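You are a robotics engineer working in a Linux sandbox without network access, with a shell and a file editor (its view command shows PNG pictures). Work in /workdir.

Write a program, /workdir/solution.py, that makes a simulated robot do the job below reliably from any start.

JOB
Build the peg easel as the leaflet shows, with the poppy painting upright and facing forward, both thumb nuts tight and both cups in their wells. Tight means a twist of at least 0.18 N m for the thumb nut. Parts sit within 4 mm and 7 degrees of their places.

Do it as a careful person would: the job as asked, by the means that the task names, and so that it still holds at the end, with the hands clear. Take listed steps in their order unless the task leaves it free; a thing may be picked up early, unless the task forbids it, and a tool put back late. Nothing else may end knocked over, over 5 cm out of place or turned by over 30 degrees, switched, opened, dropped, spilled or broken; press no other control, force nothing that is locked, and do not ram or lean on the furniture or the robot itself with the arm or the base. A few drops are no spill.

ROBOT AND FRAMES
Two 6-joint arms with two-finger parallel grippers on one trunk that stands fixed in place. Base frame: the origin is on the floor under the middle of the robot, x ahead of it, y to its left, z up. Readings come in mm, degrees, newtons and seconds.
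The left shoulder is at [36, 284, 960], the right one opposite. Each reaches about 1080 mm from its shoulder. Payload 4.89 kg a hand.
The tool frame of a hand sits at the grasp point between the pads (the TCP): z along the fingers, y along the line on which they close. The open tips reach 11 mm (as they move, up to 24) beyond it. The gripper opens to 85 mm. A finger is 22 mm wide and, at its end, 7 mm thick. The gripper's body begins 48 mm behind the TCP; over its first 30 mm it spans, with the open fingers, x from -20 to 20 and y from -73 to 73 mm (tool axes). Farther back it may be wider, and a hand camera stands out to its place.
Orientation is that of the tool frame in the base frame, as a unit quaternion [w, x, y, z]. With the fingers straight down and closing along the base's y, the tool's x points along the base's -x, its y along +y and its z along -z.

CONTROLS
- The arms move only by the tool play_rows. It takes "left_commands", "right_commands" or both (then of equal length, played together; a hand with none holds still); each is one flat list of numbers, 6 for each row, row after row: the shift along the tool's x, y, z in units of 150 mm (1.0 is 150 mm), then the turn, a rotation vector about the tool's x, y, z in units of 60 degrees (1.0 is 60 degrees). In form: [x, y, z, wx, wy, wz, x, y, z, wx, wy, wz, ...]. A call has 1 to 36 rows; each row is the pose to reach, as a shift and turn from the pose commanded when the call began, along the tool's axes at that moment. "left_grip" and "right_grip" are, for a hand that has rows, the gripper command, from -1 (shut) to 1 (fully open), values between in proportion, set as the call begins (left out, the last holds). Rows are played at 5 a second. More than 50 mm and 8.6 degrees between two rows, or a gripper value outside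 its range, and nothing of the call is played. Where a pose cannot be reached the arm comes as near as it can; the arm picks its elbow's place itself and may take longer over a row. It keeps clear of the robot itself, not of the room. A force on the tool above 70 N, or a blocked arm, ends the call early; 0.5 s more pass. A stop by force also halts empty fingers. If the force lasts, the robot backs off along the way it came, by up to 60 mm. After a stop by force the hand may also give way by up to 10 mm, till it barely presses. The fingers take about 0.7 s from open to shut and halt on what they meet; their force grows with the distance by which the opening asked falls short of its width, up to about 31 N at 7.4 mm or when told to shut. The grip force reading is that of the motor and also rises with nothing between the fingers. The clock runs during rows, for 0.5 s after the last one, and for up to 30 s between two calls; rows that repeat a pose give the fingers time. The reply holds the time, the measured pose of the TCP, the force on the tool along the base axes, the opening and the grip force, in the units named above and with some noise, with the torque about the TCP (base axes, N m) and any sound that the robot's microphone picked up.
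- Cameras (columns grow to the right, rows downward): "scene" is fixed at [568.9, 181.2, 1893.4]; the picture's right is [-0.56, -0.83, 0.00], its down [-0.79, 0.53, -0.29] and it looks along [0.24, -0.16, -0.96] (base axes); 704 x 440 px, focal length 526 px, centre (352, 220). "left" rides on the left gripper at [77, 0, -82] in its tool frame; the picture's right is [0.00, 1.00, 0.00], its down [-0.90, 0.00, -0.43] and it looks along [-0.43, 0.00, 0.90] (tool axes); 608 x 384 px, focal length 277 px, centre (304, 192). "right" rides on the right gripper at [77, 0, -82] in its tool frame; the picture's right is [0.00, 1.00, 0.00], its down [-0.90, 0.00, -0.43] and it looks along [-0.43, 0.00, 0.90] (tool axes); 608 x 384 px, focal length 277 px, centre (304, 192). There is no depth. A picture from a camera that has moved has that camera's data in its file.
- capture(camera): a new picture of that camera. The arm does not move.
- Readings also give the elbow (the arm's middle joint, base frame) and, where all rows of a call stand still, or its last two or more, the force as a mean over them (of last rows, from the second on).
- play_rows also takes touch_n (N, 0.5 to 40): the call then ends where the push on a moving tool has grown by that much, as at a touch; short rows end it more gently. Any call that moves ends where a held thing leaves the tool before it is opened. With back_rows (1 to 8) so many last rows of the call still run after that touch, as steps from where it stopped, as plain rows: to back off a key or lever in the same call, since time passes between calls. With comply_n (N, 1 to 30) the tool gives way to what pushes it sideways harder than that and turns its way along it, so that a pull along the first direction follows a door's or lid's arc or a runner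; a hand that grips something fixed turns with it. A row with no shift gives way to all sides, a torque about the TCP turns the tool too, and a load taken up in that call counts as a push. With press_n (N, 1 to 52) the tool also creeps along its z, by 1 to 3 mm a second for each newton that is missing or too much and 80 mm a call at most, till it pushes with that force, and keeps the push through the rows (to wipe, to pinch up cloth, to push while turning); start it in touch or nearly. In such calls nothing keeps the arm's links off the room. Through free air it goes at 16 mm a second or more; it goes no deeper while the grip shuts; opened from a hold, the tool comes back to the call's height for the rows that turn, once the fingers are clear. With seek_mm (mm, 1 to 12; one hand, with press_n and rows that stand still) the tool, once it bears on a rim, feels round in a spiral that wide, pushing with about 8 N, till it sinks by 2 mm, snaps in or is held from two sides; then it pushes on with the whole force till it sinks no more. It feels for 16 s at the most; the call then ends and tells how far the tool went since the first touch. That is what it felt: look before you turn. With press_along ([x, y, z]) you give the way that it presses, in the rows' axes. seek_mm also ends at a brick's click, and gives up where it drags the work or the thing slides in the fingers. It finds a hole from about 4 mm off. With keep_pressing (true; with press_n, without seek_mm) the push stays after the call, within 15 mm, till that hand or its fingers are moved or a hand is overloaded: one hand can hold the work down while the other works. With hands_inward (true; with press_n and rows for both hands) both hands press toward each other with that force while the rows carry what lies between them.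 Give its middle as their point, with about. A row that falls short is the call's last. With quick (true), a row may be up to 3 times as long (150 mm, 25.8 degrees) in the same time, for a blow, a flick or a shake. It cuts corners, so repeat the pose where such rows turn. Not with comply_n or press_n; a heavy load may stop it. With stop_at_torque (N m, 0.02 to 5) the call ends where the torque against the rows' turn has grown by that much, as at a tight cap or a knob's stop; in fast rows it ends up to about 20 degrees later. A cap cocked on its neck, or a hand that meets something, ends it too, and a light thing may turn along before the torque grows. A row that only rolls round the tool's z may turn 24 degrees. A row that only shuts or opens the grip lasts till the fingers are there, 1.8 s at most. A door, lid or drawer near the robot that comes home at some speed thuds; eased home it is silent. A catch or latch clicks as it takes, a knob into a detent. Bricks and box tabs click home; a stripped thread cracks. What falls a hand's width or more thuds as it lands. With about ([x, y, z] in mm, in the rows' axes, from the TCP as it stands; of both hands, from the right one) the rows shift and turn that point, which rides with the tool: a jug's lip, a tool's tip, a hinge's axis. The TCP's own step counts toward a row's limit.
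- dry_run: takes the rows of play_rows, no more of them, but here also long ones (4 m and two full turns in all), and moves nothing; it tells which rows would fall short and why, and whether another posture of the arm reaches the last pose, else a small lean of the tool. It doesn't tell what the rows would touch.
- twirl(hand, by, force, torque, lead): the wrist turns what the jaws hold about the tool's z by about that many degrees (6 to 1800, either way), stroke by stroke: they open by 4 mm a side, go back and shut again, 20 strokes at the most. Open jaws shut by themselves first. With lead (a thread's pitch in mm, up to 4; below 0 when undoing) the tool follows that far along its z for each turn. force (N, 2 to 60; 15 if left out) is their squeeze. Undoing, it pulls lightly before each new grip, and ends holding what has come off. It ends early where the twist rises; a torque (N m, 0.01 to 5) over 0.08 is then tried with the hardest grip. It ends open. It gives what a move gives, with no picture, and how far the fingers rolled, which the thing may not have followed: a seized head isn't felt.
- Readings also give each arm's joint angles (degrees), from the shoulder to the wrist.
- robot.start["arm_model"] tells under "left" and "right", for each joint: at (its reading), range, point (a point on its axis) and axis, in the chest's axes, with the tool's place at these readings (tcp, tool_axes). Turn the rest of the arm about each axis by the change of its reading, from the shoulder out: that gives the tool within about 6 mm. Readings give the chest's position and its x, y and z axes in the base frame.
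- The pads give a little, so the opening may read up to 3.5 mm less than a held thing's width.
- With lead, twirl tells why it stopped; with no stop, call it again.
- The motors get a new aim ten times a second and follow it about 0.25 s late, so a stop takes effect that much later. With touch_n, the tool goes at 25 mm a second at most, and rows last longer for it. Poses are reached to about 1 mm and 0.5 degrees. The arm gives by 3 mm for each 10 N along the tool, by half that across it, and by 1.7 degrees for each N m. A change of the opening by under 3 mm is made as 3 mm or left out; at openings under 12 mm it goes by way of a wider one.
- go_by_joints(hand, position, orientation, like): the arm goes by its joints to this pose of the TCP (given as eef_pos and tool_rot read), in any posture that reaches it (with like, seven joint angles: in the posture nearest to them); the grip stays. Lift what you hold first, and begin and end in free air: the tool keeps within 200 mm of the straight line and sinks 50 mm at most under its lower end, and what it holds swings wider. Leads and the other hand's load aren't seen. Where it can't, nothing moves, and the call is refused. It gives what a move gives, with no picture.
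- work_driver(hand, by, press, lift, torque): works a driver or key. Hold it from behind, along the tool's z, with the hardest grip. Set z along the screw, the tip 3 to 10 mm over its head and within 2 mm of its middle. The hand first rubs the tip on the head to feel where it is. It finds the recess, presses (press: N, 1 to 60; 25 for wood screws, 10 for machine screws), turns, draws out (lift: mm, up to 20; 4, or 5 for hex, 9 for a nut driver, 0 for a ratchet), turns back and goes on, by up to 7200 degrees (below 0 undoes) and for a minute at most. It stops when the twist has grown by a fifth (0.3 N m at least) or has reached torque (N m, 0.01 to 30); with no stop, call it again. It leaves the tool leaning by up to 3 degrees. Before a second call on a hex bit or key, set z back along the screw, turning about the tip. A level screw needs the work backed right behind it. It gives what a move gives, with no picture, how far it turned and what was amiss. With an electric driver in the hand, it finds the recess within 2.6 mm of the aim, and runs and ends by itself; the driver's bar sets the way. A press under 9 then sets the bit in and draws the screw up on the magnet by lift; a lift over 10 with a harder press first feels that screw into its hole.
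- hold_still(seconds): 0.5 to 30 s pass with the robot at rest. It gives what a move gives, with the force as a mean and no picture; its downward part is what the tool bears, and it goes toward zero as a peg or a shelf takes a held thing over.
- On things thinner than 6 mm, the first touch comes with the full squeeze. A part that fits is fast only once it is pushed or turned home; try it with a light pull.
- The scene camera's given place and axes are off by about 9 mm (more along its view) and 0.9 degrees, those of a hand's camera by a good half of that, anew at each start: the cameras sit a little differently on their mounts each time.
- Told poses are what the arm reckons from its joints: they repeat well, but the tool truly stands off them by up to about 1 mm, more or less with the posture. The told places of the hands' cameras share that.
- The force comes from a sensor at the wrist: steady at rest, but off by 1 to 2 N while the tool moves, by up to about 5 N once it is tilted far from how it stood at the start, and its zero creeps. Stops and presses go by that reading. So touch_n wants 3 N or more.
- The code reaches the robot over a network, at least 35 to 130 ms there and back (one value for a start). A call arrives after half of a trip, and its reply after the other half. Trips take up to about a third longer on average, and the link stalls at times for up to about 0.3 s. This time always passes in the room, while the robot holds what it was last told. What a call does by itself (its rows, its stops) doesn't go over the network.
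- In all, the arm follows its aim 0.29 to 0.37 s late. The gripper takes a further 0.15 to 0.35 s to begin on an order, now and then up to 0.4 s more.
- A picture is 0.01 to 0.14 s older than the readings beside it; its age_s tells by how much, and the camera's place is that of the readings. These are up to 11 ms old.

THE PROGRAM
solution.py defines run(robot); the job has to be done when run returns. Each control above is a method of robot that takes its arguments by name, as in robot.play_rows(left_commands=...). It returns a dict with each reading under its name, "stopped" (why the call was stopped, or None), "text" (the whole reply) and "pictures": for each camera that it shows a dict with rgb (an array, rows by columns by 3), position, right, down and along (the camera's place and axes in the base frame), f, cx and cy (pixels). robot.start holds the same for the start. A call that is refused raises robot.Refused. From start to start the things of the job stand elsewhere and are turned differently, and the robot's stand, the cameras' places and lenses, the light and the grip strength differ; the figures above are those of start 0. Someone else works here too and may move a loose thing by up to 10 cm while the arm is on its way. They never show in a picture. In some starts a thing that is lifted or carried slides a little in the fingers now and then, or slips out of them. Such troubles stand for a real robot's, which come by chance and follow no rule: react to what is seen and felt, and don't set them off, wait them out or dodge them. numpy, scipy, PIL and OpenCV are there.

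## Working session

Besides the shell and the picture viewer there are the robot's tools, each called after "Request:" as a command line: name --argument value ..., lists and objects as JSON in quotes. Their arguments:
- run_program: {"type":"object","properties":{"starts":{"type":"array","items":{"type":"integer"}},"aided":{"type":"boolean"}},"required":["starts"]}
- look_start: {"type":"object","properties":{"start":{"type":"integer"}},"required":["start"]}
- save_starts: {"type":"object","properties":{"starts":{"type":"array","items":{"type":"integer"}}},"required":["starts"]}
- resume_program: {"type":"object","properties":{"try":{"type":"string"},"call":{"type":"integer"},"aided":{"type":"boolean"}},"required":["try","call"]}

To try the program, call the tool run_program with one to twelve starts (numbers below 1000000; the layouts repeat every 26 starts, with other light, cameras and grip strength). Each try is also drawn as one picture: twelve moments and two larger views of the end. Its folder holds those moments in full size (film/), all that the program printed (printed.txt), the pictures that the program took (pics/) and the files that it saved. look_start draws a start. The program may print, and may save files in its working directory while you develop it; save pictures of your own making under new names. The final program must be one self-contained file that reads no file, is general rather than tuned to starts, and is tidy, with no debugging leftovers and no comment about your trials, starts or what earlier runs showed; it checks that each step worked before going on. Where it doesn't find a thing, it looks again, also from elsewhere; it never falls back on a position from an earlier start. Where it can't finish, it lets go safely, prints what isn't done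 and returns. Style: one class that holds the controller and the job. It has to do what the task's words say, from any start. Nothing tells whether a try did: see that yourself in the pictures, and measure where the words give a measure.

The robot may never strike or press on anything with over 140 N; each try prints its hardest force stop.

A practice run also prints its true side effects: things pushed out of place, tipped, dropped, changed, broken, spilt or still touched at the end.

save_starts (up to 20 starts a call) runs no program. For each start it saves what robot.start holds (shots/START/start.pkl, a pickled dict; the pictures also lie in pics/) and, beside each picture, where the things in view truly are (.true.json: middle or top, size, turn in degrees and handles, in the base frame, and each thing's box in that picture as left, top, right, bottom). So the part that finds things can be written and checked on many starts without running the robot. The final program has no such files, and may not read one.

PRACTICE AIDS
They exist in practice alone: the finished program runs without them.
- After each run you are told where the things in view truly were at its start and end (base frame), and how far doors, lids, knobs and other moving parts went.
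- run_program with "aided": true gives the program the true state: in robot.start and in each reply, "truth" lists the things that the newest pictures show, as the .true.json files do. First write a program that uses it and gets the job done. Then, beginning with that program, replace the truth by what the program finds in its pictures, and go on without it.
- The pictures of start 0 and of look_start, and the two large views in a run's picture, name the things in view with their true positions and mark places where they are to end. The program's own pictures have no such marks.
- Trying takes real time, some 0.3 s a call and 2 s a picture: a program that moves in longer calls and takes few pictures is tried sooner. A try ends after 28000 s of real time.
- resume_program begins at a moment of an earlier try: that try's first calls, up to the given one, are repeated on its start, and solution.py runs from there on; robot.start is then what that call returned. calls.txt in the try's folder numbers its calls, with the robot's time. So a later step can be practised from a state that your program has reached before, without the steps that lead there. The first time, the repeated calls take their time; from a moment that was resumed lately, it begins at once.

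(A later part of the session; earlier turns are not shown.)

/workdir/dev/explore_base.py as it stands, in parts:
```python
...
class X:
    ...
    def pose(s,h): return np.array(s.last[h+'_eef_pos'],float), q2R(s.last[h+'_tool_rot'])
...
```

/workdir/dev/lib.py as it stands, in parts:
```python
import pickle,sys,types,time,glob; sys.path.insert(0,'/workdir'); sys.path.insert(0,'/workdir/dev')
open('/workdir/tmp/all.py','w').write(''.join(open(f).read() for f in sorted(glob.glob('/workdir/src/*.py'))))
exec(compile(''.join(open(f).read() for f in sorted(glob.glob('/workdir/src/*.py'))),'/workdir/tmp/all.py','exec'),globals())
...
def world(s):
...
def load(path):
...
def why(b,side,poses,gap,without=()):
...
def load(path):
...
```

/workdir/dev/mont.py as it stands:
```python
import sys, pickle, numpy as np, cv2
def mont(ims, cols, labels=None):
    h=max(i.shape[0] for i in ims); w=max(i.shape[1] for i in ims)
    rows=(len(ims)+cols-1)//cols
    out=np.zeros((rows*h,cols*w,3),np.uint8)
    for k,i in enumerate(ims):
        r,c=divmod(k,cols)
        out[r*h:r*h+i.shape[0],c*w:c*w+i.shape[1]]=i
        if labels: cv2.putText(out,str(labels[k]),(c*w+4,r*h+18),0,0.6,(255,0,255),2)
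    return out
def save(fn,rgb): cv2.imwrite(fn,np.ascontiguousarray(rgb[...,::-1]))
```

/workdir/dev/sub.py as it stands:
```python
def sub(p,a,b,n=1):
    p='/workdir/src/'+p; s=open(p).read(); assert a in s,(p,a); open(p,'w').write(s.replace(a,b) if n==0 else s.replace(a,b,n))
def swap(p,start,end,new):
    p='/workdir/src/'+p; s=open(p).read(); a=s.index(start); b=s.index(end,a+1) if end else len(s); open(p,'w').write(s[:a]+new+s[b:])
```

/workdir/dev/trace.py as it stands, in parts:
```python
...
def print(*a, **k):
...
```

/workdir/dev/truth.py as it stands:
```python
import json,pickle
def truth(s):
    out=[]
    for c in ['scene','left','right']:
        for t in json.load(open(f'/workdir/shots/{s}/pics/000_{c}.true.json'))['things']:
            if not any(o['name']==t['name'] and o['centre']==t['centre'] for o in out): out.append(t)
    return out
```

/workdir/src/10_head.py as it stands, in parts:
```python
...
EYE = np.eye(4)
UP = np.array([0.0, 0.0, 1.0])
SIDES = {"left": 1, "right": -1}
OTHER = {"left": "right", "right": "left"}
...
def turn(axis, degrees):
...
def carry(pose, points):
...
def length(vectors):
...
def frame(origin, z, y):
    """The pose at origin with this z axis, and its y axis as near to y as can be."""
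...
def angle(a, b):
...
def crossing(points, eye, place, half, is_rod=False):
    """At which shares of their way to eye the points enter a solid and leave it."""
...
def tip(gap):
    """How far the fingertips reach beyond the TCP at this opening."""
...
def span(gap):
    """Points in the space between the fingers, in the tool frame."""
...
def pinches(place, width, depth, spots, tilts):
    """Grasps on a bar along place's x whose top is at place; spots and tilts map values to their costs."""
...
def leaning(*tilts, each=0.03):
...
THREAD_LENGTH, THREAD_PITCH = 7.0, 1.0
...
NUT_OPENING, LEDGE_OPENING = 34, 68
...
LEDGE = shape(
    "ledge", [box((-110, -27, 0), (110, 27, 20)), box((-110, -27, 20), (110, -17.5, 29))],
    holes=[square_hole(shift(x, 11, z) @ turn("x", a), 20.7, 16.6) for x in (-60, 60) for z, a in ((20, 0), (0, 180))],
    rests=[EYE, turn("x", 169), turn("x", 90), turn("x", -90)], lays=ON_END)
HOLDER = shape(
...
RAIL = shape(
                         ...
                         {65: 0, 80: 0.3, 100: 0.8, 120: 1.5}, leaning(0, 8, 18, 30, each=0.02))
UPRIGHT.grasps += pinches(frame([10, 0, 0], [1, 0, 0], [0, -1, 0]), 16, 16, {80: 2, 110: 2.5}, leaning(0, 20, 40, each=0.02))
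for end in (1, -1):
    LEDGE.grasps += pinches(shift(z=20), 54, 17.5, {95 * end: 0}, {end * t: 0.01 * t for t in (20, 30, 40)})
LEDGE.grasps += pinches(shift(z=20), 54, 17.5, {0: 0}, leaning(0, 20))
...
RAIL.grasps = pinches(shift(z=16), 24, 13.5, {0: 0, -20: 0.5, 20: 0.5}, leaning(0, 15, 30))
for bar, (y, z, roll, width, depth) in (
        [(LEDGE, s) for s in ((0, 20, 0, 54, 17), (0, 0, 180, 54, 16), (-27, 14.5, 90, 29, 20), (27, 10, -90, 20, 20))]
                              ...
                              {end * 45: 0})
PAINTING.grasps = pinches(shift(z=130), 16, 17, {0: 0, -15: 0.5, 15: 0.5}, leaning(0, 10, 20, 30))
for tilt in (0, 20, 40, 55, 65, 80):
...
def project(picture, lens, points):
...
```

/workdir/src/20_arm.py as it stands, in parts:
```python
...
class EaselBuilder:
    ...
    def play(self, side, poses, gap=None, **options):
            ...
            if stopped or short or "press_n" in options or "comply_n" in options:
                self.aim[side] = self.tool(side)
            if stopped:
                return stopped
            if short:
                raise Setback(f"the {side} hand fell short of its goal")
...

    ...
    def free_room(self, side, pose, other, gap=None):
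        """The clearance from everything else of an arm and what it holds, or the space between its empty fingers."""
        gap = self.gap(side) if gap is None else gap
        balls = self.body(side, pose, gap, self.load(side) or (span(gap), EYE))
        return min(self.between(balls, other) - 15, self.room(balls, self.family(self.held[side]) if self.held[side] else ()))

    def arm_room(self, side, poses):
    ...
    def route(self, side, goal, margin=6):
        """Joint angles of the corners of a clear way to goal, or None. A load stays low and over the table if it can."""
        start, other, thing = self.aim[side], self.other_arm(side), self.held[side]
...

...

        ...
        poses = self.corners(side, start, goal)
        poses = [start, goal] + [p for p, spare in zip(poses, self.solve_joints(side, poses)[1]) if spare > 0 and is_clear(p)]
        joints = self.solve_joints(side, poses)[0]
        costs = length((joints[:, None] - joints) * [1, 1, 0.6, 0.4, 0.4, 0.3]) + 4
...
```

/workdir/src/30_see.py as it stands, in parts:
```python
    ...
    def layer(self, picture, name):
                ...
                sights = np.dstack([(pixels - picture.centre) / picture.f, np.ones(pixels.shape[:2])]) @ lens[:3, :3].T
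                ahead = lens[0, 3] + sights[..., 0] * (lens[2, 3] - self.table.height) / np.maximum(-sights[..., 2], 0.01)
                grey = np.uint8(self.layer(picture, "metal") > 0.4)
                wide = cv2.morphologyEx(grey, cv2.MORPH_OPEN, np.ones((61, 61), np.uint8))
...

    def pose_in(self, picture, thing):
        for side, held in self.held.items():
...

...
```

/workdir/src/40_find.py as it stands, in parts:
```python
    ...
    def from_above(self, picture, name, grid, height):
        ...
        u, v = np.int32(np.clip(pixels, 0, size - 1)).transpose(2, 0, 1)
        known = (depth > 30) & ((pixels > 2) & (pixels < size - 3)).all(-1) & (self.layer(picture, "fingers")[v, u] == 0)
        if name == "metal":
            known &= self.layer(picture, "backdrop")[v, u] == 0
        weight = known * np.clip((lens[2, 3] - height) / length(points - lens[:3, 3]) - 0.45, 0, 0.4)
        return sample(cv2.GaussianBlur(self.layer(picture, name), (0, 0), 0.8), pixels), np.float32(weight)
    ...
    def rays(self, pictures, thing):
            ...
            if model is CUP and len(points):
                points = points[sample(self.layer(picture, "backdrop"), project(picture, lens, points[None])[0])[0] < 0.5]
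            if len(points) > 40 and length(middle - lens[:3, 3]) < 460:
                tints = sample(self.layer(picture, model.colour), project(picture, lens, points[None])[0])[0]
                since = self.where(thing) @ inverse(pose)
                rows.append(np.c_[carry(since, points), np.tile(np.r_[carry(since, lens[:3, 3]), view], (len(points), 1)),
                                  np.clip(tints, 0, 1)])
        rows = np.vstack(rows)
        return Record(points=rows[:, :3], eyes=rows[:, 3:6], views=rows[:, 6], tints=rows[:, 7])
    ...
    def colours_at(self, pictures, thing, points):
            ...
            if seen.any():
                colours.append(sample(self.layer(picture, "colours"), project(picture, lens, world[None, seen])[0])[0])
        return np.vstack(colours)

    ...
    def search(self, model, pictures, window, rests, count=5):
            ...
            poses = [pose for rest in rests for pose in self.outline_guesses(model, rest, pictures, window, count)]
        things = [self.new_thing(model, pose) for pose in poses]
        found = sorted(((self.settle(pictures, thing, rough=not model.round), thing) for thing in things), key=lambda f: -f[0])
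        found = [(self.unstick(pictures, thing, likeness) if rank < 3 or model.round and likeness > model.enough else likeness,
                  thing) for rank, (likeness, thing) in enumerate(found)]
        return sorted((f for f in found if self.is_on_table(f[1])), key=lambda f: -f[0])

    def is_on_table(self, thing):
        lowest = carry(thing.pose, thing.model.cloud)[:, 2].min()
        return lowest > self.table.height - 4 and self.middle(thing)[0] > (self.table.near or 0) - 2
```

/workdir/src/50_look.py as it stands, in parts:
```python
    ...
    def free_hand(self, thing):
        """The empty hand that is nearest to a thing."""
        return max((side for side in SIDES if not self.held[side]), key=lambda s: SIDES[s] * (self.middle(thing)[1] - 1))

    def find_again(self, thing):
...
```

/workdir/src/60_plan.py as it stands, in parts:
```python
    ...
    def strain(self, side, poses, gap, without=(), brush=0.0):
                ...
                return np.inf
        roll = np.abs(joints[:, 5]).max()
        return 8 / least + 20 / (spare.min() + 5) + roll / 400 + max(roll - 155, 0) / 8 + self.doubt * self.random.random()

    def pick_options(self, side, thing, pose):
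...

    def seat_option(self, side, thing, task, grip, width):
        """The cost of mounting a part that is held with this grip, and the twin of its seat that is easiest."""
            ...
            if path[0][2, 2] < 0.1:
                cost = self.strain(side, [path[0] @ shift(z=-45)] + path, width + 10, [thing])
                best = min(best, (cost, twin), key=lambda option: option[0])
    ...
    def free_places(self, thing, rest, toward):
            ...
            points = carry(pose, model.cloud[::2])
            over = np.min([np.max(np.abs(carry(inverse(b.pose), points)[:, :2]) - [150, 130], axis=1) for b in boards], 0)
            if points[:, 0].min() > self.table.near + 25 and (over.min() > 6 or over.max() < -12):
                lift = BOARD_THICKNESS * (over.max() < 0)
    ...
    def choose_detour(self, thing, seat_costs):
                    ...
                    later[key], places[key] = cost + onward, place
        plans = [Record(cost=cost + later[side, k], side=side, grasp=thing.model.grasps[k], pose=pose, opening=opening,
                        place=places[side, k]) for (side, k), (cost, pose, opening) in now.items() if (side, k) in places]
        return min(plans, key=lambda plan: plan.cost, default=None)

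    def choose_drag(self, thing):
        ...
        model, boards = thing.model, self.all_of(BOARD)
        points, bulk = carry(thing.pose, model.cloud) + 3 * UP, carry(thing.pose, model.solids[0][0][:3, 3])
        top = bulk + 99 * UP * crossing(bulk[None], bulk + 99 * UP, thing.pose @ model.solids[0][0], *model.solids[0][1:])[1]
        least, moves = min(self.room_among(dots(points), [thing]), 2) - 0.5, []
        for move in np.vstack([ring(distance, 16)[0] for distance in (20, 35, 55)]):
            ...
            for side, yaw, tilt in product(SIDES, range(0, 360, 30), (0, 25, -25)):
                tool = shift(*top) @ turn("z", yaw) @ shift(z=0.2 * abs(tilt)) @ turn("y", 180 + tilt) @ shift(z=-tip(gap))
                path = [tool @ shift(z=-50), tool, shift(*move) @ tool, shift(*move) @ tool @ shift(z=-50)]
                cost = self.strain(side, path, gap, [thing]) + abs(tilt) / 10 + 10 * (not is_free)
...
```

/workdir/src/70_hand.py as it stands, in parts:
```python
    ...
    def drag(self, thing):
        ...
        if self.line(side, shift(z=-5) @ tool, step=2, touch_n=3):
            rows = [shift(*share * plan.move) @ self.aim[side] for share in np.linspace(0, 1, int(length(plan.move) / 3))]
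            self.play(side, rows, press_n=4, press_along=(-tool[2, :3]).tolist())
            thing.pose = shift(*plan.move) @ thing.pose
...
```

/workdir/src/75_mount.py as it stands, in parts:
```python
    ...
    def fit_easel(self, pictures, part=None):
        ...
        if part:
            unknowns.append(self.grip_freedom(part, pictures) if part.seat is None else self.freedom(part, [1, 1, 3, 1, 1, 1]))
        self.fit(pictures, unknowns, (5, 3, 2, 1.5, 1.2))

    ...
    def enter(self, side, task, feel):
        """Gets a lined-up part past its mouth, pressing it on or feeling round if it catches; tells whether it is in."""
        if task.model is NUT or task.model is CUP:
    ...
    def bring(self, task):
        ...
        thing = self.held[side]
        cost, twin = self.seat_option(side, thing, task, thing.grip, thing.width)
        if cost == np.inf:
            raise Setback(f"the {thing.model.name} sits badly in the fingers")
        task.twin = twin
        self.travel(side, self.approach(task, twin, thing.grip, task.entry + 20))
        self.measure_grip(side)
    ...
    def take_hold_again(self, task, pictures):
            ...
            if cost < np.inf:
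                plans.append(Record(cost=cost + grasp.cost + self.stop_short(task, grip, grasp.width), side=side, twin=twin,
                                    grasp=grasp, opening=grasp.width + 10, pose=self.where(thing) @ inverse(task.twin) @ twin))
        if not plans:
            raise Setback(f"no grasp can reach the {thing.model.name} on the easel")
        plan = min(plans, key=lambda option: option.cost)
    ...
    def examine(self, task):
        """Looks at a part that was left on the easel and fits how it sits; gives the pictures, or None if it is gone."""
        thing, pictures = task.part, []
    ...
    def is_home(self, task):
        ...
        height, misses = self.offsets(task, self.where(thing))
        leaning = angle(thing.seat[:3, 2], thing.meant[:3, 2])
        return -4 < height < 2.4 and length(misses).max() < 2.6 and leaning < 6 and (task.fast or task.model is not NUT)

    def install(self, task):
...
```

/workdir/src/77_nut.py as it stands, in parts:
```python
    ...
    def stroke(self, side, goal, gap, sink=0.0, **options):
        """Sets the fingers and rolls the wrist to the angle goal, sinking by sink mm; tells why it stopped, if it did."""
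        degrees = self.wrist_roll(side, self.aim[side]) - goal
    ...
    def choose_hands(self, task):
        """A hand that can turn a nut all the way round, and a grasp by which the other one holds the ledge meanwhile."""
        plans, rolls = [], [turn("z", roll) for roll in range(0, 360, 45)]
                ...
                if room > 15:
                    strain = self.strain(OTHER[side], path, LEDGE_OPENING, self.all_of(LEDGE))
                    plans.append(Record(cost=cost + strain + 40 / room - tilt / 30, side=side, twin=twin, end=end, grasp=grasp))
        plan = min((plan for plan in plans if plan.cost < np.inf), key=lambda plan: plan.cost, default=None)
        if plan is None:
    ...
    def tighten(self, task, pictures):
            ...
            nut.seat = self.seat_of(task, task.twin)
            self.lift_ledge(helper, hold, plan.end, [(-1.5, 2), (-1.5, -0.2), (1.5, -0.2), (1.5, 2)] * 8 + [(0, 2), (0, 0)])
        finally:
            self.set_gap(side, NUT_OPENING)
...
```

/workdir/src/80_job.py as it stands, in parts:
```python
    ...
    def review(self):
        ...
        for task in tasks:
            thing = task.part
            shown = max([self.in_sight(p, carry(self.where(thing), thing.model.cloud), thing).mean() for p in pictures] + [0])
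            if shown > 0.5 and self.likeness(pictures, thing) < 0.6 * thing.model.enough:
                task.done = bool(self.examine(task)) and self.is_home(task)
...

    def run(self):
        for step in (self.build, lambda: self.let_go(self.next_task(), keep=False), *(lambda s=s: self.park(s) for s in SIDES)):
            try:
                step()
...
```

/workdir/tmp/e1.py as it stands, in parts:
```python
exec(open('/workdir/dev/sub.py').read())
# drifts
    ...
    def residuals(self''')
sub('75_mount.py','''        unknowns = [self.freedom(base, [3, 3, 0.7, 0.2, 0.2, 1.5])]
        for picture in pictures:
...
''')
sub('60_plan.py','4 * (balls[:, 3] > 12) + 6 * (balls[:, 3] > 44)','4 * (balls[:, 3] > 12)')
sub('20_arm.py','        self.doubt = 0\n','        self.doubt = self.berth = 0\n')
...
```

```bash
cd /workdir && sed -n 64,100p runs/036_start47/log.txt | cut -c1-190; echo ...; sed -n 290,322p runs/036_start47/log.txt | cut -c1-190; echo ...; grep -B8 -A6 "sits badly" runs/036_start50/log.txt | cut -c1-190; echo ...; sed -n 4,16p runs/036_start58/log.txt | cut -c1-220
```

```text
[132]     TRUE easel upright [836.0, 70.0, 892.0] -90.0 12 on mast [-58.6   2.5 135.8]
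[132] === install peg t 254.1 real 414
[139] inspect left peg [853.35 418.52 754.16] yaw 163.2 tilt 90.3 like 0.84 3
[139] grasp left peg cost 9.0 open 30 tip [-4.09  0.    3.5 ] z [-0.98  0.   -0.17] x [ 0.17  0.   -0.98] 
[142]   last look peg [0.8  0.8  0.79 0.81] points 68
[144]     l  {'touch_n': 6} pos [866.8 415.8 773.9] F [0.2 0.2 0.1] T [-0.04  0.02  0.  ] gap 30.1  
[145]     l  {'left_grip': -1.0} pos [866.8 415.8 774. ] F [0.3 0.6 0.6] T [-0.1   0.01  0.  ] gap 15.7  
[147]   grip like 0.77 change [-0.03 -0.02 -0.03  0.05  1.39 -0.29]
[147] SETBACK in bring : the peg sits badly in the fingers
[147] PRINT Setback: the peg sits badly in the fingers.
[153] inspect right base [799.86   9.36 768.58] yaw -90.3 tilt 0.3 like 0.94 2
[153] === install peg t 300.4 real 463
[153] SETBACK in bring : the peg sits badly in the fingers
[153] PRINT Setback: the peg sits badly in the fingers.
[155]   grip like 0.76 change [-0.07 -0.01 -0.02  0.01  0.57 -0.06]
[157]     l  {'touch_n': 4} pos [768.4 450.2 768.2] F [-0.6  0.   1.9] T [-0.07 -0.07  0.  ] gap 15.7 stopped in row 5 (left hand): TOUCH 
[169] inspect left base [798.62  11.88 769.56] yaw -90.2 tilt 0.3 like 0.94 2
[169] === install peg t 332.9 real 490
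[176] inspect left peg [756.06 449.6  747.97] yaw 180.0 tilt 89.4 like 0.83 3
[176] grasp left peg cost 8.3 open 30 tip [-1.35  0.    3.5 ] z [-0.91  0.   -0.42] x [-0.42  0.    0.91] 
[182]   last look peg [0.8  0.76 0.79 0.74] points 33
[184]     l  {'touch_n': 6} pos [774.3 448.5 768.8] F [-0.5  0.1  0.5] T [-0.04 -0.07  0.04] gap 30.1  
[185]     l  {'left_grip': -1.0} pos [774.4 448.6 768.9] F [0.1 0.1 0.4] T [-0.06  0.    0.04] gap 0.0  
[187] SETBACK in grasp : the fingers missed the peg
[187] PRINT Setback: the fingers missed the peg.
[197] inspect left base [798.55  11.7  769.85] yaw -90.3 tilt 0.2 like 0.94 2
[197] === install peg t 398.0 real 542
[204] FIND AGAIN peg [756.95 450.03 748.45] yaw 179.3 tilt 87.7
[211]   found peg [808.77 455.85 747.68] yaw 56.1 tilt 89.7
[219] inspect left peg [808.35 455.46 748.61] yaw 144.9 tilt 90.3 like 0.81 3
[219] grasp left peg cost 8.8 open 30 tip [-1.35  0.    3.5 ] z [-0.91  0.   -0.42] x [ 0.42  0.   -0.91] 
[222]   last look peg [0.79 0.76 0.74 0.75] points 42
[224]     l  {'touch_n': 6} pos [827.7 458.5 768.9] F [0.2 0.4 0.4] T [-0.05 -0.02  0.02] gap 30.4  
[225]     l  {'left_grip': -1.0} pos [827.8 458.5 769. ] F [0.  0.3 1. ] T [-0.04 -0.06  0.01] gap 16.1  
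[227]   grip like 0.81 change [-0.05 -0.03 -0.01  0.03  0.16 -0.03]
[232]   grip like 0.79 change [ 0.01 -0.08  0.04  0.01  0.    0.08]
[238]   grip2 like 0.76 change [ 0.09 -0.04 -0.21  0.01  0.34  0.06]
...
[666] === install rail t 1353.2 real 1454
[671] inspect left rail [906.34 313.98 753.72] yaw 179.6 tilt 0.7 like 0.95 2
[671] grasp left rail cost 2.4 open 38 tip [-20.    0.    2.5] z [ 0.  0. -1.] x [-1.  0. -0.] 
[675]   last look rail [0.92 0.84 0.96] points 157
[677]     l  {'touch_n': 6} pos [887.2 313.2 771.4] F [-0.1 -0.3  0.4] T [ 0.03 -0.04 -0.04] gap 38.5  
[678]     l  {'left_grip': -1.0} pos [887.1 313.2 771.4] F [-0.2 -0.2  0.3] T [ 0.01 -0.04 -0.03] gap 24.1  
[680]   grip like 0.78 change [-0.66 -0.1  -0.4   0.1   0.05 -0.22]
[684]   grip like 0.71 change [-0.18 -0.15  0.34 -0.02  0.95  0.15]
[687]   grip2 like 0.78 change [ 0.63  0.15 -2.    0.8  -0.4  -0.14]
[687]   fit base [ 0.   -0.03 -0.12 -0.02 -0.07  0.01] part [-0.51 -0.11  1.55 -0.08 -0.03  0.09] like [0.97 0.   0.71 0.91] tops [-1.2 -0.5 -0.1] [ 0.1 -0.1 -0.1]
[694]   grip2 like 0.62 change [ 0.04 -0.2   1.17 -1.05 -0.59 -0.06]
[694]   fit base [ 0.04  0.03  0.13  0.16 -0.11  0.03] part [-0.05  0.26 -1.3  -0.08  0.37  0.02] like [0.97 0.46 0.   0.68 0.91 0.9 ] tops [-1.6 -1.   0.3] [-1.  -0.4 -0.5]
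[698]   fit base [ 0.52 -0.01 -0.04  0.05 -0.08 -0.02] part [-0.01  0.    0.12  0.15  0.03  0.02] like [0.96 0.31 0.   0.66 0.91 0.92] tops [-1.4 -0.8  0.2] [-0.8 -0.3 -0.2]
[698]   aligned [-0.24 -0.53 -0.43 -0.2  -0.17 -0.2 ]
[699]     l  {'touch_n': 5} pos [ 732.1   65.6 1043.3] F [-0.2 -0.2 -0.6] T [ 0.04 -0.06  0.02] gap 24.1  
[699]   left 23.8
[701]   grip2 like 0.75 change [-0.13 -0.26  1.61 -0.73 -0.32 -0.05]
[701]   fit base [-0.   -0.08 -0.14  0.06 -0.2   0.05] part [-0.05 -0.03  0.22 -0.15  0.18  0.03] like [0.96 0.29 0.7  0.84] tops [-1.1  0.8 -0.2] [-0.6 -0.7  0.2]
[701]   entered True 22.0
[702]     l  {'touch_n': 6} pos [ 737.8   65.7 1019.8] F [-0.6  0.2  1.9] T [ 0.13 -0.09  0.  ] gap 24.1  
[702]   left -2.3
[709]   fit base [-2.44 -3.62 -1.06 -0.03  0.12 -0.07] part [-0.92  0.29 -0.62  0.51 -0.1  -0.7 ] like [0.76 0.85 0.9  0.91] tops [ 0.1 -0.2 -0.5] [-0.3  1.9  0.1]
[709] EXAMINED rail like 0.92 height -0.4 miss [3.1 1.2] lean 0.6 not home
[709]     TRUE head rail [741.0, 45.0, 1003.0] -88.0 12 on mast [  1.2   2.  250.1]
[709] grasp left rail cost 0.8 open 34 tip [0.  0.  2.5] z [ 0.  0. -1.] x [-1.  0. -0.] 
[713]   last look rail [0.9  0.91 0.14] points 137
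[713] SETBACK in grasp : the rail is no longer where it was
[713] PRINT Setback: the rail is no longer where it was.
[723] inspect left base [798.9   48.76 769.28] yaw 93.0 tilt 0.1 like 0.96 2
[723] === install rail t 1459.4 real 1546
[728]   fit base [ 0.1  -2.84 -0.88  0.16  0.    0.18] part [-0.84  0.71 -1.22  0.71  0.6  -0.44] like [0.83 0.75 0.93 0.78] tops [-0.4  0.3 -0.2] [ 0.8  0.5 -0.3]
[728] EXAMINED rail like 0.87 height -0.9 miss [1.7 0.8] lean 0.9 HOME
[728]     TRUE head rail [741.0, 45.0, 1003.0] -88.0 12 on mast [ -0.4   2.  250.1]
...
[228]     TRUE easel peg [818.0, -107.0, 815.0] -92.0 81 on mast [60.8 -3.5 55.2]
[228] === install peg t 466.0 real 634
[236] inspect left peg [730.31 315.11 754.61] yaw 176.9 tilt 90.0 like 0.83 3
[236] grasp left peg cost 9.9 open 23 tip [-4.09  0.    3.5 ] z [-0.98  0.   -0.17] x [ 0.17  0.   -0.98] 
[240]   last look peg [0.77 0.8  0.81 0.8 ] points 69
[242]     l  {'touch_n': 6} pos [743.  314.8 775.2] F [ 0.3 -0.2 -0.1] T [0.03 0.07 0.02] gap 23.2  
[243]     l  {'left_grip': -1.0} pos [743.  314.8 775.3] F [ 0.1 -0.4  0.5] T [0.05 0.06 0.02] gap 15.7  
[245]   grip like 0.77 change [-0.55  0.18 -0.39 -0.04  1.98 -0.21]
[245] SETBACK in bring : the peg sits badly in the fingers
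[245] PRINT Setback: the peg sits badly in the fingers.
[251] inspect right base [801.73 -46.06 769.19] yaw -89.2 tilt 0.1 like 0.9 2
[251] === install peg t 518.1 real 697
[251] SETBACK in bring : the peg sits badly in the fingers
[251] PRINT Setback: the peg sits badly in the fingers.
[253]   grip like 0.76 change [-0.05  0.13  0.02 -0.02  1.09 -0.22]
[255]     l  {'touch_n': 4} pos [767.2 450.  769.6] F [0.8 0.  0.6] T [0.01 0.18 0.02] gap 15.7 stopped in row 5 (left hand): TOUCH 
[264] inspect right base [801.5  -46.33 769.39] yaw -89.2 tilt 0.2 like 0.9 2
[264] === install peg t 544.9 real 720
[273] inspect left peg [756.22 448.5  748.5 ] yaw -88.8 tilt 89.7 like 0.79 3
[273] grasp left peg cost 6.4 open 30 tip [-1.35  0.    3.5 ] z [-0.91  0.   -0.42] x [ 0.42  0.   -0.91] 
...
[33] inspect right base [866.   -30.93 769.71] yaw 86.3 tilt 0.0 like 0.98 2
[33] grasp right base cost 2.7 open 52 tip [ 0.    8.36 25.66] z [ 0.   -0.21 -0.98] x [1. 0. 0.] 
[36]   last look base [0.96 0.97 0.95] points 395
[38]     r  {'touch_n': 6} pos [853.1 -30.6 788.5] F [-0.3  0.4  0.6] T [-0.05 -0.03  0.01] gap 52.5  
[39]     r  {'right_grip': -1.0} pos [853.  -30.6 788.3] F [0.1 0.8 0.5] T [-0.06  0.04 -0.01] gap 38.0  
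[42]     r  {} pos [788.7 -57.1 836.3] F [ 0.3 -1.1  0.4] T [ 0.14  0.02 -0.03] gap 0.0 stopped in row 9 (right hand): the held thing left the tool 
[42] SETBACK in move_base : the base was stopped on its way
[42] PRINT Setback: the base was stopped on its way.
[50] FIND AGAIN base [775.95 -50.03 768.77] yaw -123.6 tilt 0.0
[56]   found base [776.76 -42.98 772.  ] yaw -133.7 tilt 0.4
[61] inspect right base [776.92 -43.19 772.33] yaw -133.7 tilt 0.8 like 0.9 2
[61] === move base
[65] inspect right base [776.67 -42.86 772.42] yaw -133.8 tilt 1.3 like 0.96 2
```

```bash
cd /workdir && export OMP_NUM_THREADS=1 OPENBLAS_NUM_THREADS=1 && cat > tmp/q9.py <<'E'
exec(open('/workdir/dev/lib.py').read())
for c in ('036_start47/c0147_recover','036_start50/c0245_recover'):
    b,_=load(f'/workdir/runs/{c}.pkl'); task=b.next_task(); t=b.held['left']
    for name,grip in (('planned',inverse(next(g for g in PEG.grasps if abs(g.pose[2,2]+.17)<.02 and g.pose[2,0]*inverse(t.grip)[2,0]>0).pose)),('real',t.grip)):
        short=b.stop_short(task,grip,16); print(c,name,short,b.seat_option('left',t,task,grip,16)[0])
        for twin in PEG.twins:
            path=[b.approach(task,twin,grip,h) for h in np.linspace(short,task.entry+25,3)]
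            if path[0][2,2]<.1:
                w=why(b,'left',[path[0]@shift(z=-45)]+path,26,[t])
                if not isinstance(w,str) and w[0]>-4: print('   ',path[0][:3,2],w)
E
python3 tmp/q9.py
```

```text
036_start47/c0147_recover planned 9.332885283134289 inf
    [-0.01 -0.49 -0.87] (np.float64(-3.3), 'upright', 1, array([  -0.,    0., -242.]), np.float64(68.0))
036_start47/c0147_recover real 9.128096110259298 inf
036_start50/c0245_recover planned 9.332885283134289 5.357223129765655
    [-0.   -0.49 -0.87] (np.float64(1.4), 'upright', 1, array([  9.,  23., -24.]), np.float64(11.0))
    [ 0.04 -0.7  -0.72] (np.float64(2.1), 'upright', 1, array([ 11., -13.,  24.]), np.float64(0.0))
    [ 0.08 -0.85 -0.52] (np.float64(1.3), 'base', 1, array([  5., -20.,  11.]), np.float64(6.0))
036_start50/c0245_recover real 9.579078381501553 inf
    [-0.03 -0.49 -0.87] (np.float64(-0.2), 'upright', 1, array([  9.,  23., -24.]), np.float64(11.0))
    [ 0.   -0.7  -0.71] (np.float64(1.1), 'upright', 1, array([  9.,  23., -24.]), np.float64(11.0))
    [ 0.05 -0.86 -0.51] (np.float64(0.9), 'base', 1, array([  5., -20.,  11.]), np.float64(6.0))
```

```bash
cd /workdir && export OMP_NUM_THREADS=1 OPENBLAS_NUM_THREADS=1 && python3 - <<'E'
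exec(open('/workdir/dev/sub.py').read())
sub('60_plan.py','def seat_option(self, side, thing, task, grip, width):','def seat_option(self, side, thing, task, grip, width, brush=0.0):')
sub('60_plan.py','+ path, width + 10, [thing])','+ path, width + 10, [thing], brush)')
sub('75_mount.py','''        cost, twin = self.seat_option(side, thing, task, thing.grip, thing.width)
        if cost == np.inf:
            raise Setback(f"the {thing.model.name} sits badly in the fingers")
        task.twin = twin
''','''        for brush in (0, 1.5):
            cost, twin = self.seat_option(side, thing, task, thing.grip, thing.width, brush)
            if cost < np.inf:
                break
        else:
            raise Setback(f"the {thing.model.name} sits badly in the fingers")
        task.twin = twin
''')
sub('75_mount.py','''        leaning = angle(thing.seat[:3, 2], thing.meant[:3, 2])
        return -4 < height < 2.4 and length(misses).max() < 2.6 and leaning < 6 and (task.fast or task.model is not NUT)
''','''        in_line = length(misses).max() < (4 if task.hosts else 2.6) and angle(thing.seat[:3, 2], thing.meant[:3, 2]) < 6
        return -4 < height < 2.4 and in_line and (task.fast or task.model is not NUT)
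''')
E
awk 'length>120{print FILENAME":"FNR": "length}' src/*.py | tr '\n' ' '; sed -n 340,353p src/10_head.py; which flake8 pyflakes pycodestyle ruff; python3 -c "import pyflakes" 
```

```text
src/10_head.py:389: 125 src/10_head.py:397: 124 src/20_arm.py:226: 126 src/20_arm.py:261: 121 src/20_arm.py:280: 126 src/30_see.py:37: 122 src/40_find.py:22: 121 src/40_find.py:91: 122 src/40_find.py:95: 122 src/40_find.py:232: 127 src/40_find.py:233: 127 src/50_look.py:135: 121 src/60_plan.py:20: 123 src/60_plan.py:96: 122 src/60_plan.py:121: 122 src/60_plan.py:128: 125 src/60_plan.py:139: 123 src/70_hand.py:155: 122 src/75_mount.py:15: 127 src/75_mount.py:125: 121 src/75_mount.py:182: 124 src/75_mount.py:183: 127 src/75_mount.py:227: 121 src/77_nut.py:9: 122 src/77_nut.py:22: 121 src/77_nut.py:35: 128 src/77_nut.py:54: 123 src/77_nut.py:97: 124 src/80_job.py:94: 126 src/80_job.py:150: 128 EASY_REACH, FULL_REACH = 800.0, 830.0
STEEP, LEVEL = (45, 60, 72), (65, 80, 90)
ALL_ROUND = [turn("z", a) for a in range(0, 360, 15)]
ON_END = [turn("y", 90), turn("y", -90)]

BASE = shape(
    "base",
    [box((-110, -19, -44.5), (110, 19, 0), MAST), box((-110, -102.5, 16), (110, -54.5, 30))]
    + [box((x - 10.6, -102, 0), (x + 10.6, 102, 16)) for x in (-89.8, 89.8)],
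    holes=[square_hole(MAST @ shift(x), 20.7, 16.6) for x in (-60, 60)]
    + [round_hole(shift(x, -78.5, 30), 34.6) for x in (-45, 45)])
UPRIGHT = shape(
    "upright", [box((-10, -8, 0), (10, 8, 240))], [rod(240, 270, 2.5)],
    [round_hole(turn("x", 90 * s) @ shift(0, 56 * s, 8), 7) for s in (1, -1)],which: no flake8 in (/usr/local/sbin:/usr/local/bin:/usr/sbin:/usr/bin:/sbin:/bin)
which: no pyflakes in (/usr/local/sbin:/usr/local/bin:/usr/sbin:/usr/bin:/sbin:/bin)
which: no pycodestyle in (/usr/local/sbin:/usr/local/bin:/usr/sbin:/usr/bin:/sbin:/bin)
which: no ruff in (/usr/local/sbin:/usr/local/bin:/usr/sbin:/usr/bin:/sbin:/bin)
Traceback (most recent call last):
  File "<string>", line 1, in <module>
    import pyflakes
ModuleNotFoundError: No module named 'pyflakes'
```

```bash
cd /workdir && export OMP_NUM_THREADS=1 OPENBLAS_NUM_THREADS=1 && cat > tmp/e2.py <<'E'
exec(open('/workdir/dev/sub.py').read())
swap('10_head.py','UPRIGHT.grasps += ','for end in','''UPRIGHT.grasps += pinches(frame([10, 0, 0], [1, 0, 0], [0, -1, 0]), 16, 16,
                          {80: 2, 110: 2.5}, leaning(0, 20, 40, each=0.02))
''')
swap('10_head.py','for bar, (y, z, roll','PAINTING.grasps','''for bar, faces in (
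        (LEDGE, [(0, 20, 0, 54, 17), (0, 0, 180, 54, 16), (-27, 14.5, 90, 29, 20), (27, 10, -90, 20, 20)]),
        (HOLDER, [(0, 23, 0, 54, 20), (0, 0, 180, 54, 20), (-27, 11.5, 90, 23, 20), (27, 11.5, -90, 23, 20)]),
        (RAIL, [(0, 16, 0, 24, 13.5), (-12, 8, 90, 16, 20)])):
    for (y, z, roll, width, depth), end in product(faces, (1, -1)):
        bar.grasps += pinches(shift(0, y, z) @ turn("x", roll), width, depth,
                              {end * (bar.cloud[:, 0].max() - 25): 4}, {end * 45: 0})
''')
sub('20_arm.py','''        gap = self.gap(side) if gap is None else gap
        balls = self.body(side, pose, gap, self.load(side) or (span(gap), EYE))
        return min(self.between(balls, other) - 15, self.room(balls, self.family(self.held[side]) if self.held[side] else ()))
''','''        thing, gap = self.held[side], self.gap(side) if gap is None else gap
        balls = self.body(side, pose, gap, self.load(side) or (span(gap), EYE))
        return min(self.between(balls, other) - 15, self.room(balls, self.family(thing) if thing else ()))
''')
sub('20_arm.py','''A load stays low and over the table if it can."""''','''A load keeps low and over the table."""''')
sub('20_arm.py','''        poses = [start, goal] + [p for p, spare in zip(poses, self.solve_joints(side, poses)[1]) if spare > 0 and is_clear(p)]
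''','''        spares = self.solve_joints(side, poses)[1]
        poses = [start, goal] + [pose for pose, spare in zip(poses, spares) if spare > 0 and is_clear(pose)]
''')
sub('30_see.py','''                ahead = lens[0, 3] + sights[..., 0] * (lens[2, 3] - self.table.height) / np.maximum(-sights[..., 2], 0.01)
''','''                depths = (lens[2, 3] - self.table.height) / np.maximum(-sights[..., 2], 0.01)
                ahead = lens[0, 3] + sights[..., 0] * depths
''')
sub('40_find.py','''        known = (depth > 30) & ((pixels > 2) & (pixels < size - 3)).all(-1) & (self.layer(picture, "fingers")[v, u] == 0)
        if name == "metal":
            known &= self.layer(picture, "backdrop")[v, u] == 0
''','''        known = (depth > 30) & ((pixels > 2) & (pixels < size - 3)).all(-1)
        for mask in ("fingers", "backdrop") if name == "metal" else ("fingers",):
            known &= self.layer(picture, mask)[v, u] == 0
''')
sub('40_find.py','''                points = points[sample(self.layer(picture, "backdrop"), project(picture, lens, points[None])[0])[0] < 0.5]
            if len(points) > 40 and length(middle - lens[:3, 3]) < 460:
                tints = sample(self.layer(picture, model.colour), project(picture, lens, points[None])[0])[0]
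                since = self.where(thing) @ inverse(pose)
                rows.append(np.c_[carry(since, points), np.tile(np.r_[carry(since, lens[:3, 3]), view], (len(points), 1)),
                                  np.clip(tints, 0, 1)])
''','''                points = points[self.shown_at(picture, "backdrop", points) < 0.5]
            if len(points) > 40 and length(middle - lens[:3, 3]) < 460:
                tints = np.clip(self.shown_at(picture, model.colour, points), 0, 1)
                since = self.where(thing) @ inverse(pose)
                eyes = np.tile(np.r_[carry(since, lens[:3, 3]), view], (len(points), 1))
                rows.append(np.c_[carry(since, points), eyes, tints])
''')
sub('40_find.py','''                colours.append(sample(self.layer(picture, "colours"), project(picture, lens, world[None, seen])[0])[0])
''','''                colours.append(self.shown_at(picture, "colours", world[seen]))
''')
sub('30_see.py','''    def pose_in(self''','''    def shown_at(self, picture, name, points):
        return sample(self.layer(picture, name), project(picture, self.lens(picture), points[None])[0])[0]

    def pose_in(self''')
swap('40_find.py','''        things = [self.new_thing(model, pose) for pose in poses]''','''    def is_on_table''','''        things = [self.new_thing(model, pose) for pose in poses]
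        found = [[self.settle(pictures, thing, rough=not model.round), thing] for thing in things]
        for rank, pair in enumerate(sorted(found, key=lambda pair: -pair[0])):
            if rank < 3 or model.round and pair[0] > model.enough:
                pair[0] = self.unstick(pictures, pair[1], pair[0])
        return sorted((pair for pair in found if self.is_on_table(pair[1])), key=lambda pair: -pair[0])

''')
sub('50_look.py','''        return max((side for side in SIDES if not self.held[side]), key=lambda s: SIDES[s] * (self.middle(thing)[1] - 1))
''','''        empty = [side for side in SIDES if not self.held[side]]
        return max(empty, key=lambda side: SIDES[side] * (self.middle(thing)[1] - 1))
''')
sub('60_plan.py','''        roll = np.abs(joints[:, 5]).max()
        return 8 / least + 20 / (spare.min() + 5) + roll / 400 + max(roll - 155, 0) / 8 + self.doubt * self.random.random()
''','''        roll, shake = np.abs(joints[:, 5]).max(), self.doubt * self.random.random()
        return 8 / least + 20 / (spare.min() + 5) + roll / 400 + max(roll - 155, 0) / 8 + shake
''')
sub('60_plan.py','''            over = np.min([np.max(np.abs(carry(inverse(b.pose), points)[:, :2]) - [150, 130], axis=1) for b in boards], 0)
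''','''            over = np.min([(np.abs(carry(inverse(b.pose), points)[:, :2]) - [150, 130]).max(1) for b in boards], 0)
''')
sub('60_plan.py','''        plans = [Record(cost=cost + later[side, k], side=side, grasp=thing.model.grasps[k], pose=pose, opening=opening,
                        place=places[side, k]) for (side, k), (cost, pose, opening) in now.items() if (side, k) in places]
''','''        plans = [Record(cost=cost + later[side, k], side=side, grasp=thing.model.grasps[k], pose=pose, opening=opening,
                        place=places[side, k])
                 for (side, k), (cost, pose, opening) in now.items() if (side, k) in places]
''')
sub('60_plan.py','''        points, bulk = carry(thing.pose, model.cloud) + 3 * UP, carry(thing.pose, model.solids[0][0][:3, 3])
        top = bulk + 99 * UP * crossing(bulk[None], bulk + 99 * UP, thing.pose @ model.solids[0][0], *model.solids[0][1:])[1]
''','''        place, half, is_rod = model.solids[0]
        points, bulk = carry(thing.pose, model.cloud) + 3 * UP, carry(thing.pose, place[:3, 3])
        top = bulk + 99 * UP * crossing(bulk[None], bulk + 99 * UP, thing.pose @ place, half, is_rod)[1]
''')
sub('60_plan.py','''                tool = shift(*top) @ turn("z", yaw) @ shift(z=0.2 * abs(tilt)) @ turn("y", 180 + tilt) @ shift(z=-tip(gap))
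''','''                tool = shift(*top + 0.2 * abs(tilt) * UP) @ turn("z", yaw) @ turn("y", 180 + tilt) @ shift(z=-tip(gap))
''')
sub('70_hand.py','''            rows = [shift(*share * plan.move) @ self.aim[side] for share in np.linspace(0, 1, int(length(plan.move) / 3))]
''','''            shares = np.linspace(0, 1, int(length(plan.move) / 3))
            rows = [shift(*share * plan.move) @ self.aim[side] for share in shares]
''')
sub('75_mount.py','''            unknowns.append(self.grip_freedom(part, pictures) if part.seat is None else self.freedom(part, [1, 1, 3, 1, 1, 1]))
''','''            is_held = part.seat is None
            unknowns.append(self.grip_freedom(part, pictures) if is_held else self.freedom(part, [1, 1, 3, 1, 1, 1]))
''')
sub('75_mount.py','''"""Gets a lined-up part past its mouth, pressing it on or feeling round if it catches; tells whether it is in."""''','''"""Gets a lined-up part past its mouth, pressing or feeling round if it catches; tells whether it is in."""''')
sub('75_mount.py','''                plans.append(Record(cost=cost + grasp.cost + self.stop_short(task, grip, grasp.width), side=side, twin=twin,
                                    grasp=grasp, opening=grasp.width + 10, pose=self.where(thing) @ inverse(task.twin) @ twin))
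''','''                plans.append(Record(cost=cost + grasp.cost + self.stop_short(task, grip, grasp.width), side=side,
                                    twin=twin, grasp=grasp, opening=grasp.width + 10,
                                    pose=self.where(thing) @ inverse(task.twin) @ twin))
''')
sub('75_mount.py','''"""Looks at a part that was left on the easel and fits how it sits; gives the pictures, or None if it is gone."""''','''"""Looks at a part on the easel and fits how it sits; gives the pictures, or None if it is gone."""''')
sub('77_nut.py','''"""Sets the fingers and rolls the wrist to the angle goal, sinking by sink mm; tells why it stopped, if it did."""''','''"""Sets the fingers and rolls the wrist to the angle goal, sinking by sink mm; tells why it stopped, if so."""''')
sub('77_nut.py','''"""A hand that can turn a nut all the way round, and a grasp by which the other one holds the ledge meanwhile."""''','''"""A hand that can turn a nut all the way round, and a grasp by which the other one holds the ledge."""''')
sub('77_nut.py','''                    strain = self.strain(OTHER[side], path, LEDGE_OPENING, self.all_of(LEDGE))
                    plans.append(Record(cost=cost + strain + 40 / room - tilt / 30, side=side, twin=twin, end=end, grasp=grasp))
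''','''                    strain = self.strain(OTHER[side], path, LEDGE_OPENING, self.all_of(LEDGE)) + 40 / room
                    plans.append(Record(cost=cost + strain - tilt / 30, side=side, twin=twin, end=end, grasp=grasp))
''')
sub('77_nut.py','''            self.aim[side] = self.tool(side)
            height -= reply["fingers rolled"] / 360 * THREAD_PITCH
            stops = stops + 1 if "twist" in (reply["stopped"] or "") and (reply["fingers rolled"] < 45 or not stops) else 0
''','''            self.aim[side], rolled = self.tool(side), reply["fingers rolled"]
            height -= rolled / 360 * THREAD_PITCH
            stops = stops + 1 if "twist" in (reply["stopped"] or "") and (rolled < 45 or not stops) else 0
''')
sub('77_nut.py','''            self.lift_ledge(helper, hold, plan.end, [(-1.5, 2), (-1.5, -0.2), (1.5, -0.2), (1.5, 2)] * 8 + [(0, 2), (0, 0)])
''','''            walk = [(-1.5, 2), (-1.5, -0.2), (1.5, -0.2), (1.5, 2)]
            self.lift_ledge(helper, hold, plan.end, 8 * walk + [(0, 2), (0, 0)])
''')
sub('80_job.py','''            thing = task.part
            shown = max([self.in_sight(p, carry(self.where(thing), thing.model.cloud), thing).mean() for p in pictures] + [0])
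''','''            thing = task.part
            shown = max((self.in_sight(picture, self.cloud(thing), thing).mean() for picture in pictures), default=0)
''')
sub('80_job.py','''        for step in (self.build, lambda: self.let_go(self.next_task(), keep=False), *(lambda s=s: self.park(s) for s in SIDES)):
''','''        for step in (self.build, lambda: self.let_go(self.next_task(), keep=False), self.clear_hands):
''')
sub('80_job.py','''    def run(self):
''','''    def clear_hands(self):
        self.park_other("left")
        self.park_other("right")

    def run(self):
''')
import glob
for f in sorted(glob.glob('/workdir/src/*.py')):
    s=open(f).read().strip('\n')+'\n'
    k=f.split('/')[-1][:2]
    open(f,'w').write(('' if k=='10' else '\n\n' if k=='20' and not s.startswith(' ') else '\n')+s)
E
python3 tmp/e2.py; awk 'length>120{print FILENAME":"FNR": "length}' src/*.py; tail -5 src/10_head.py | cut -c1-100; head -8 src/20_arm.py; dev/build.sh dev/trace.py; python3 dev/fake.py 7 | tail -4 | cut -c1-200
```

```text
def sample(image, pixels):
    pixels = np.float32(pixels)
    return cv2.remap(image, pixels[..., 0], pixels[..., 1], cv2.INTER_CUBIC, borderMode=cv2.BORDER_R


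def blobs(image, radius):
    """By how much each cell outshines all pairs of opposite cells this far away: lines and edges get nothing."""
    padded, (rows, columns) = np.pad(image, radius, mode="edge"), image.shape
    around = np.array([padded[i:i + rows, j:j + columns] for i, j, _ in np.int32(ring(radius, 24)[0] + radius + 0.5)])
    return image - np.minimum(around[:12], around[12:]).max(0)

2504 solution.py
  calls 665 pics 182 rows 4434 76s 
     ?base at True [800.   53.5] -90 near 660 
     ?base at True [800.   89.5] 98 near 660 
     !HIT left -1.3 61.6 (np.float64(-1.3), 'base', 0, array([-11.,  17.,  23.]), np.float64(0.0)) dab
```

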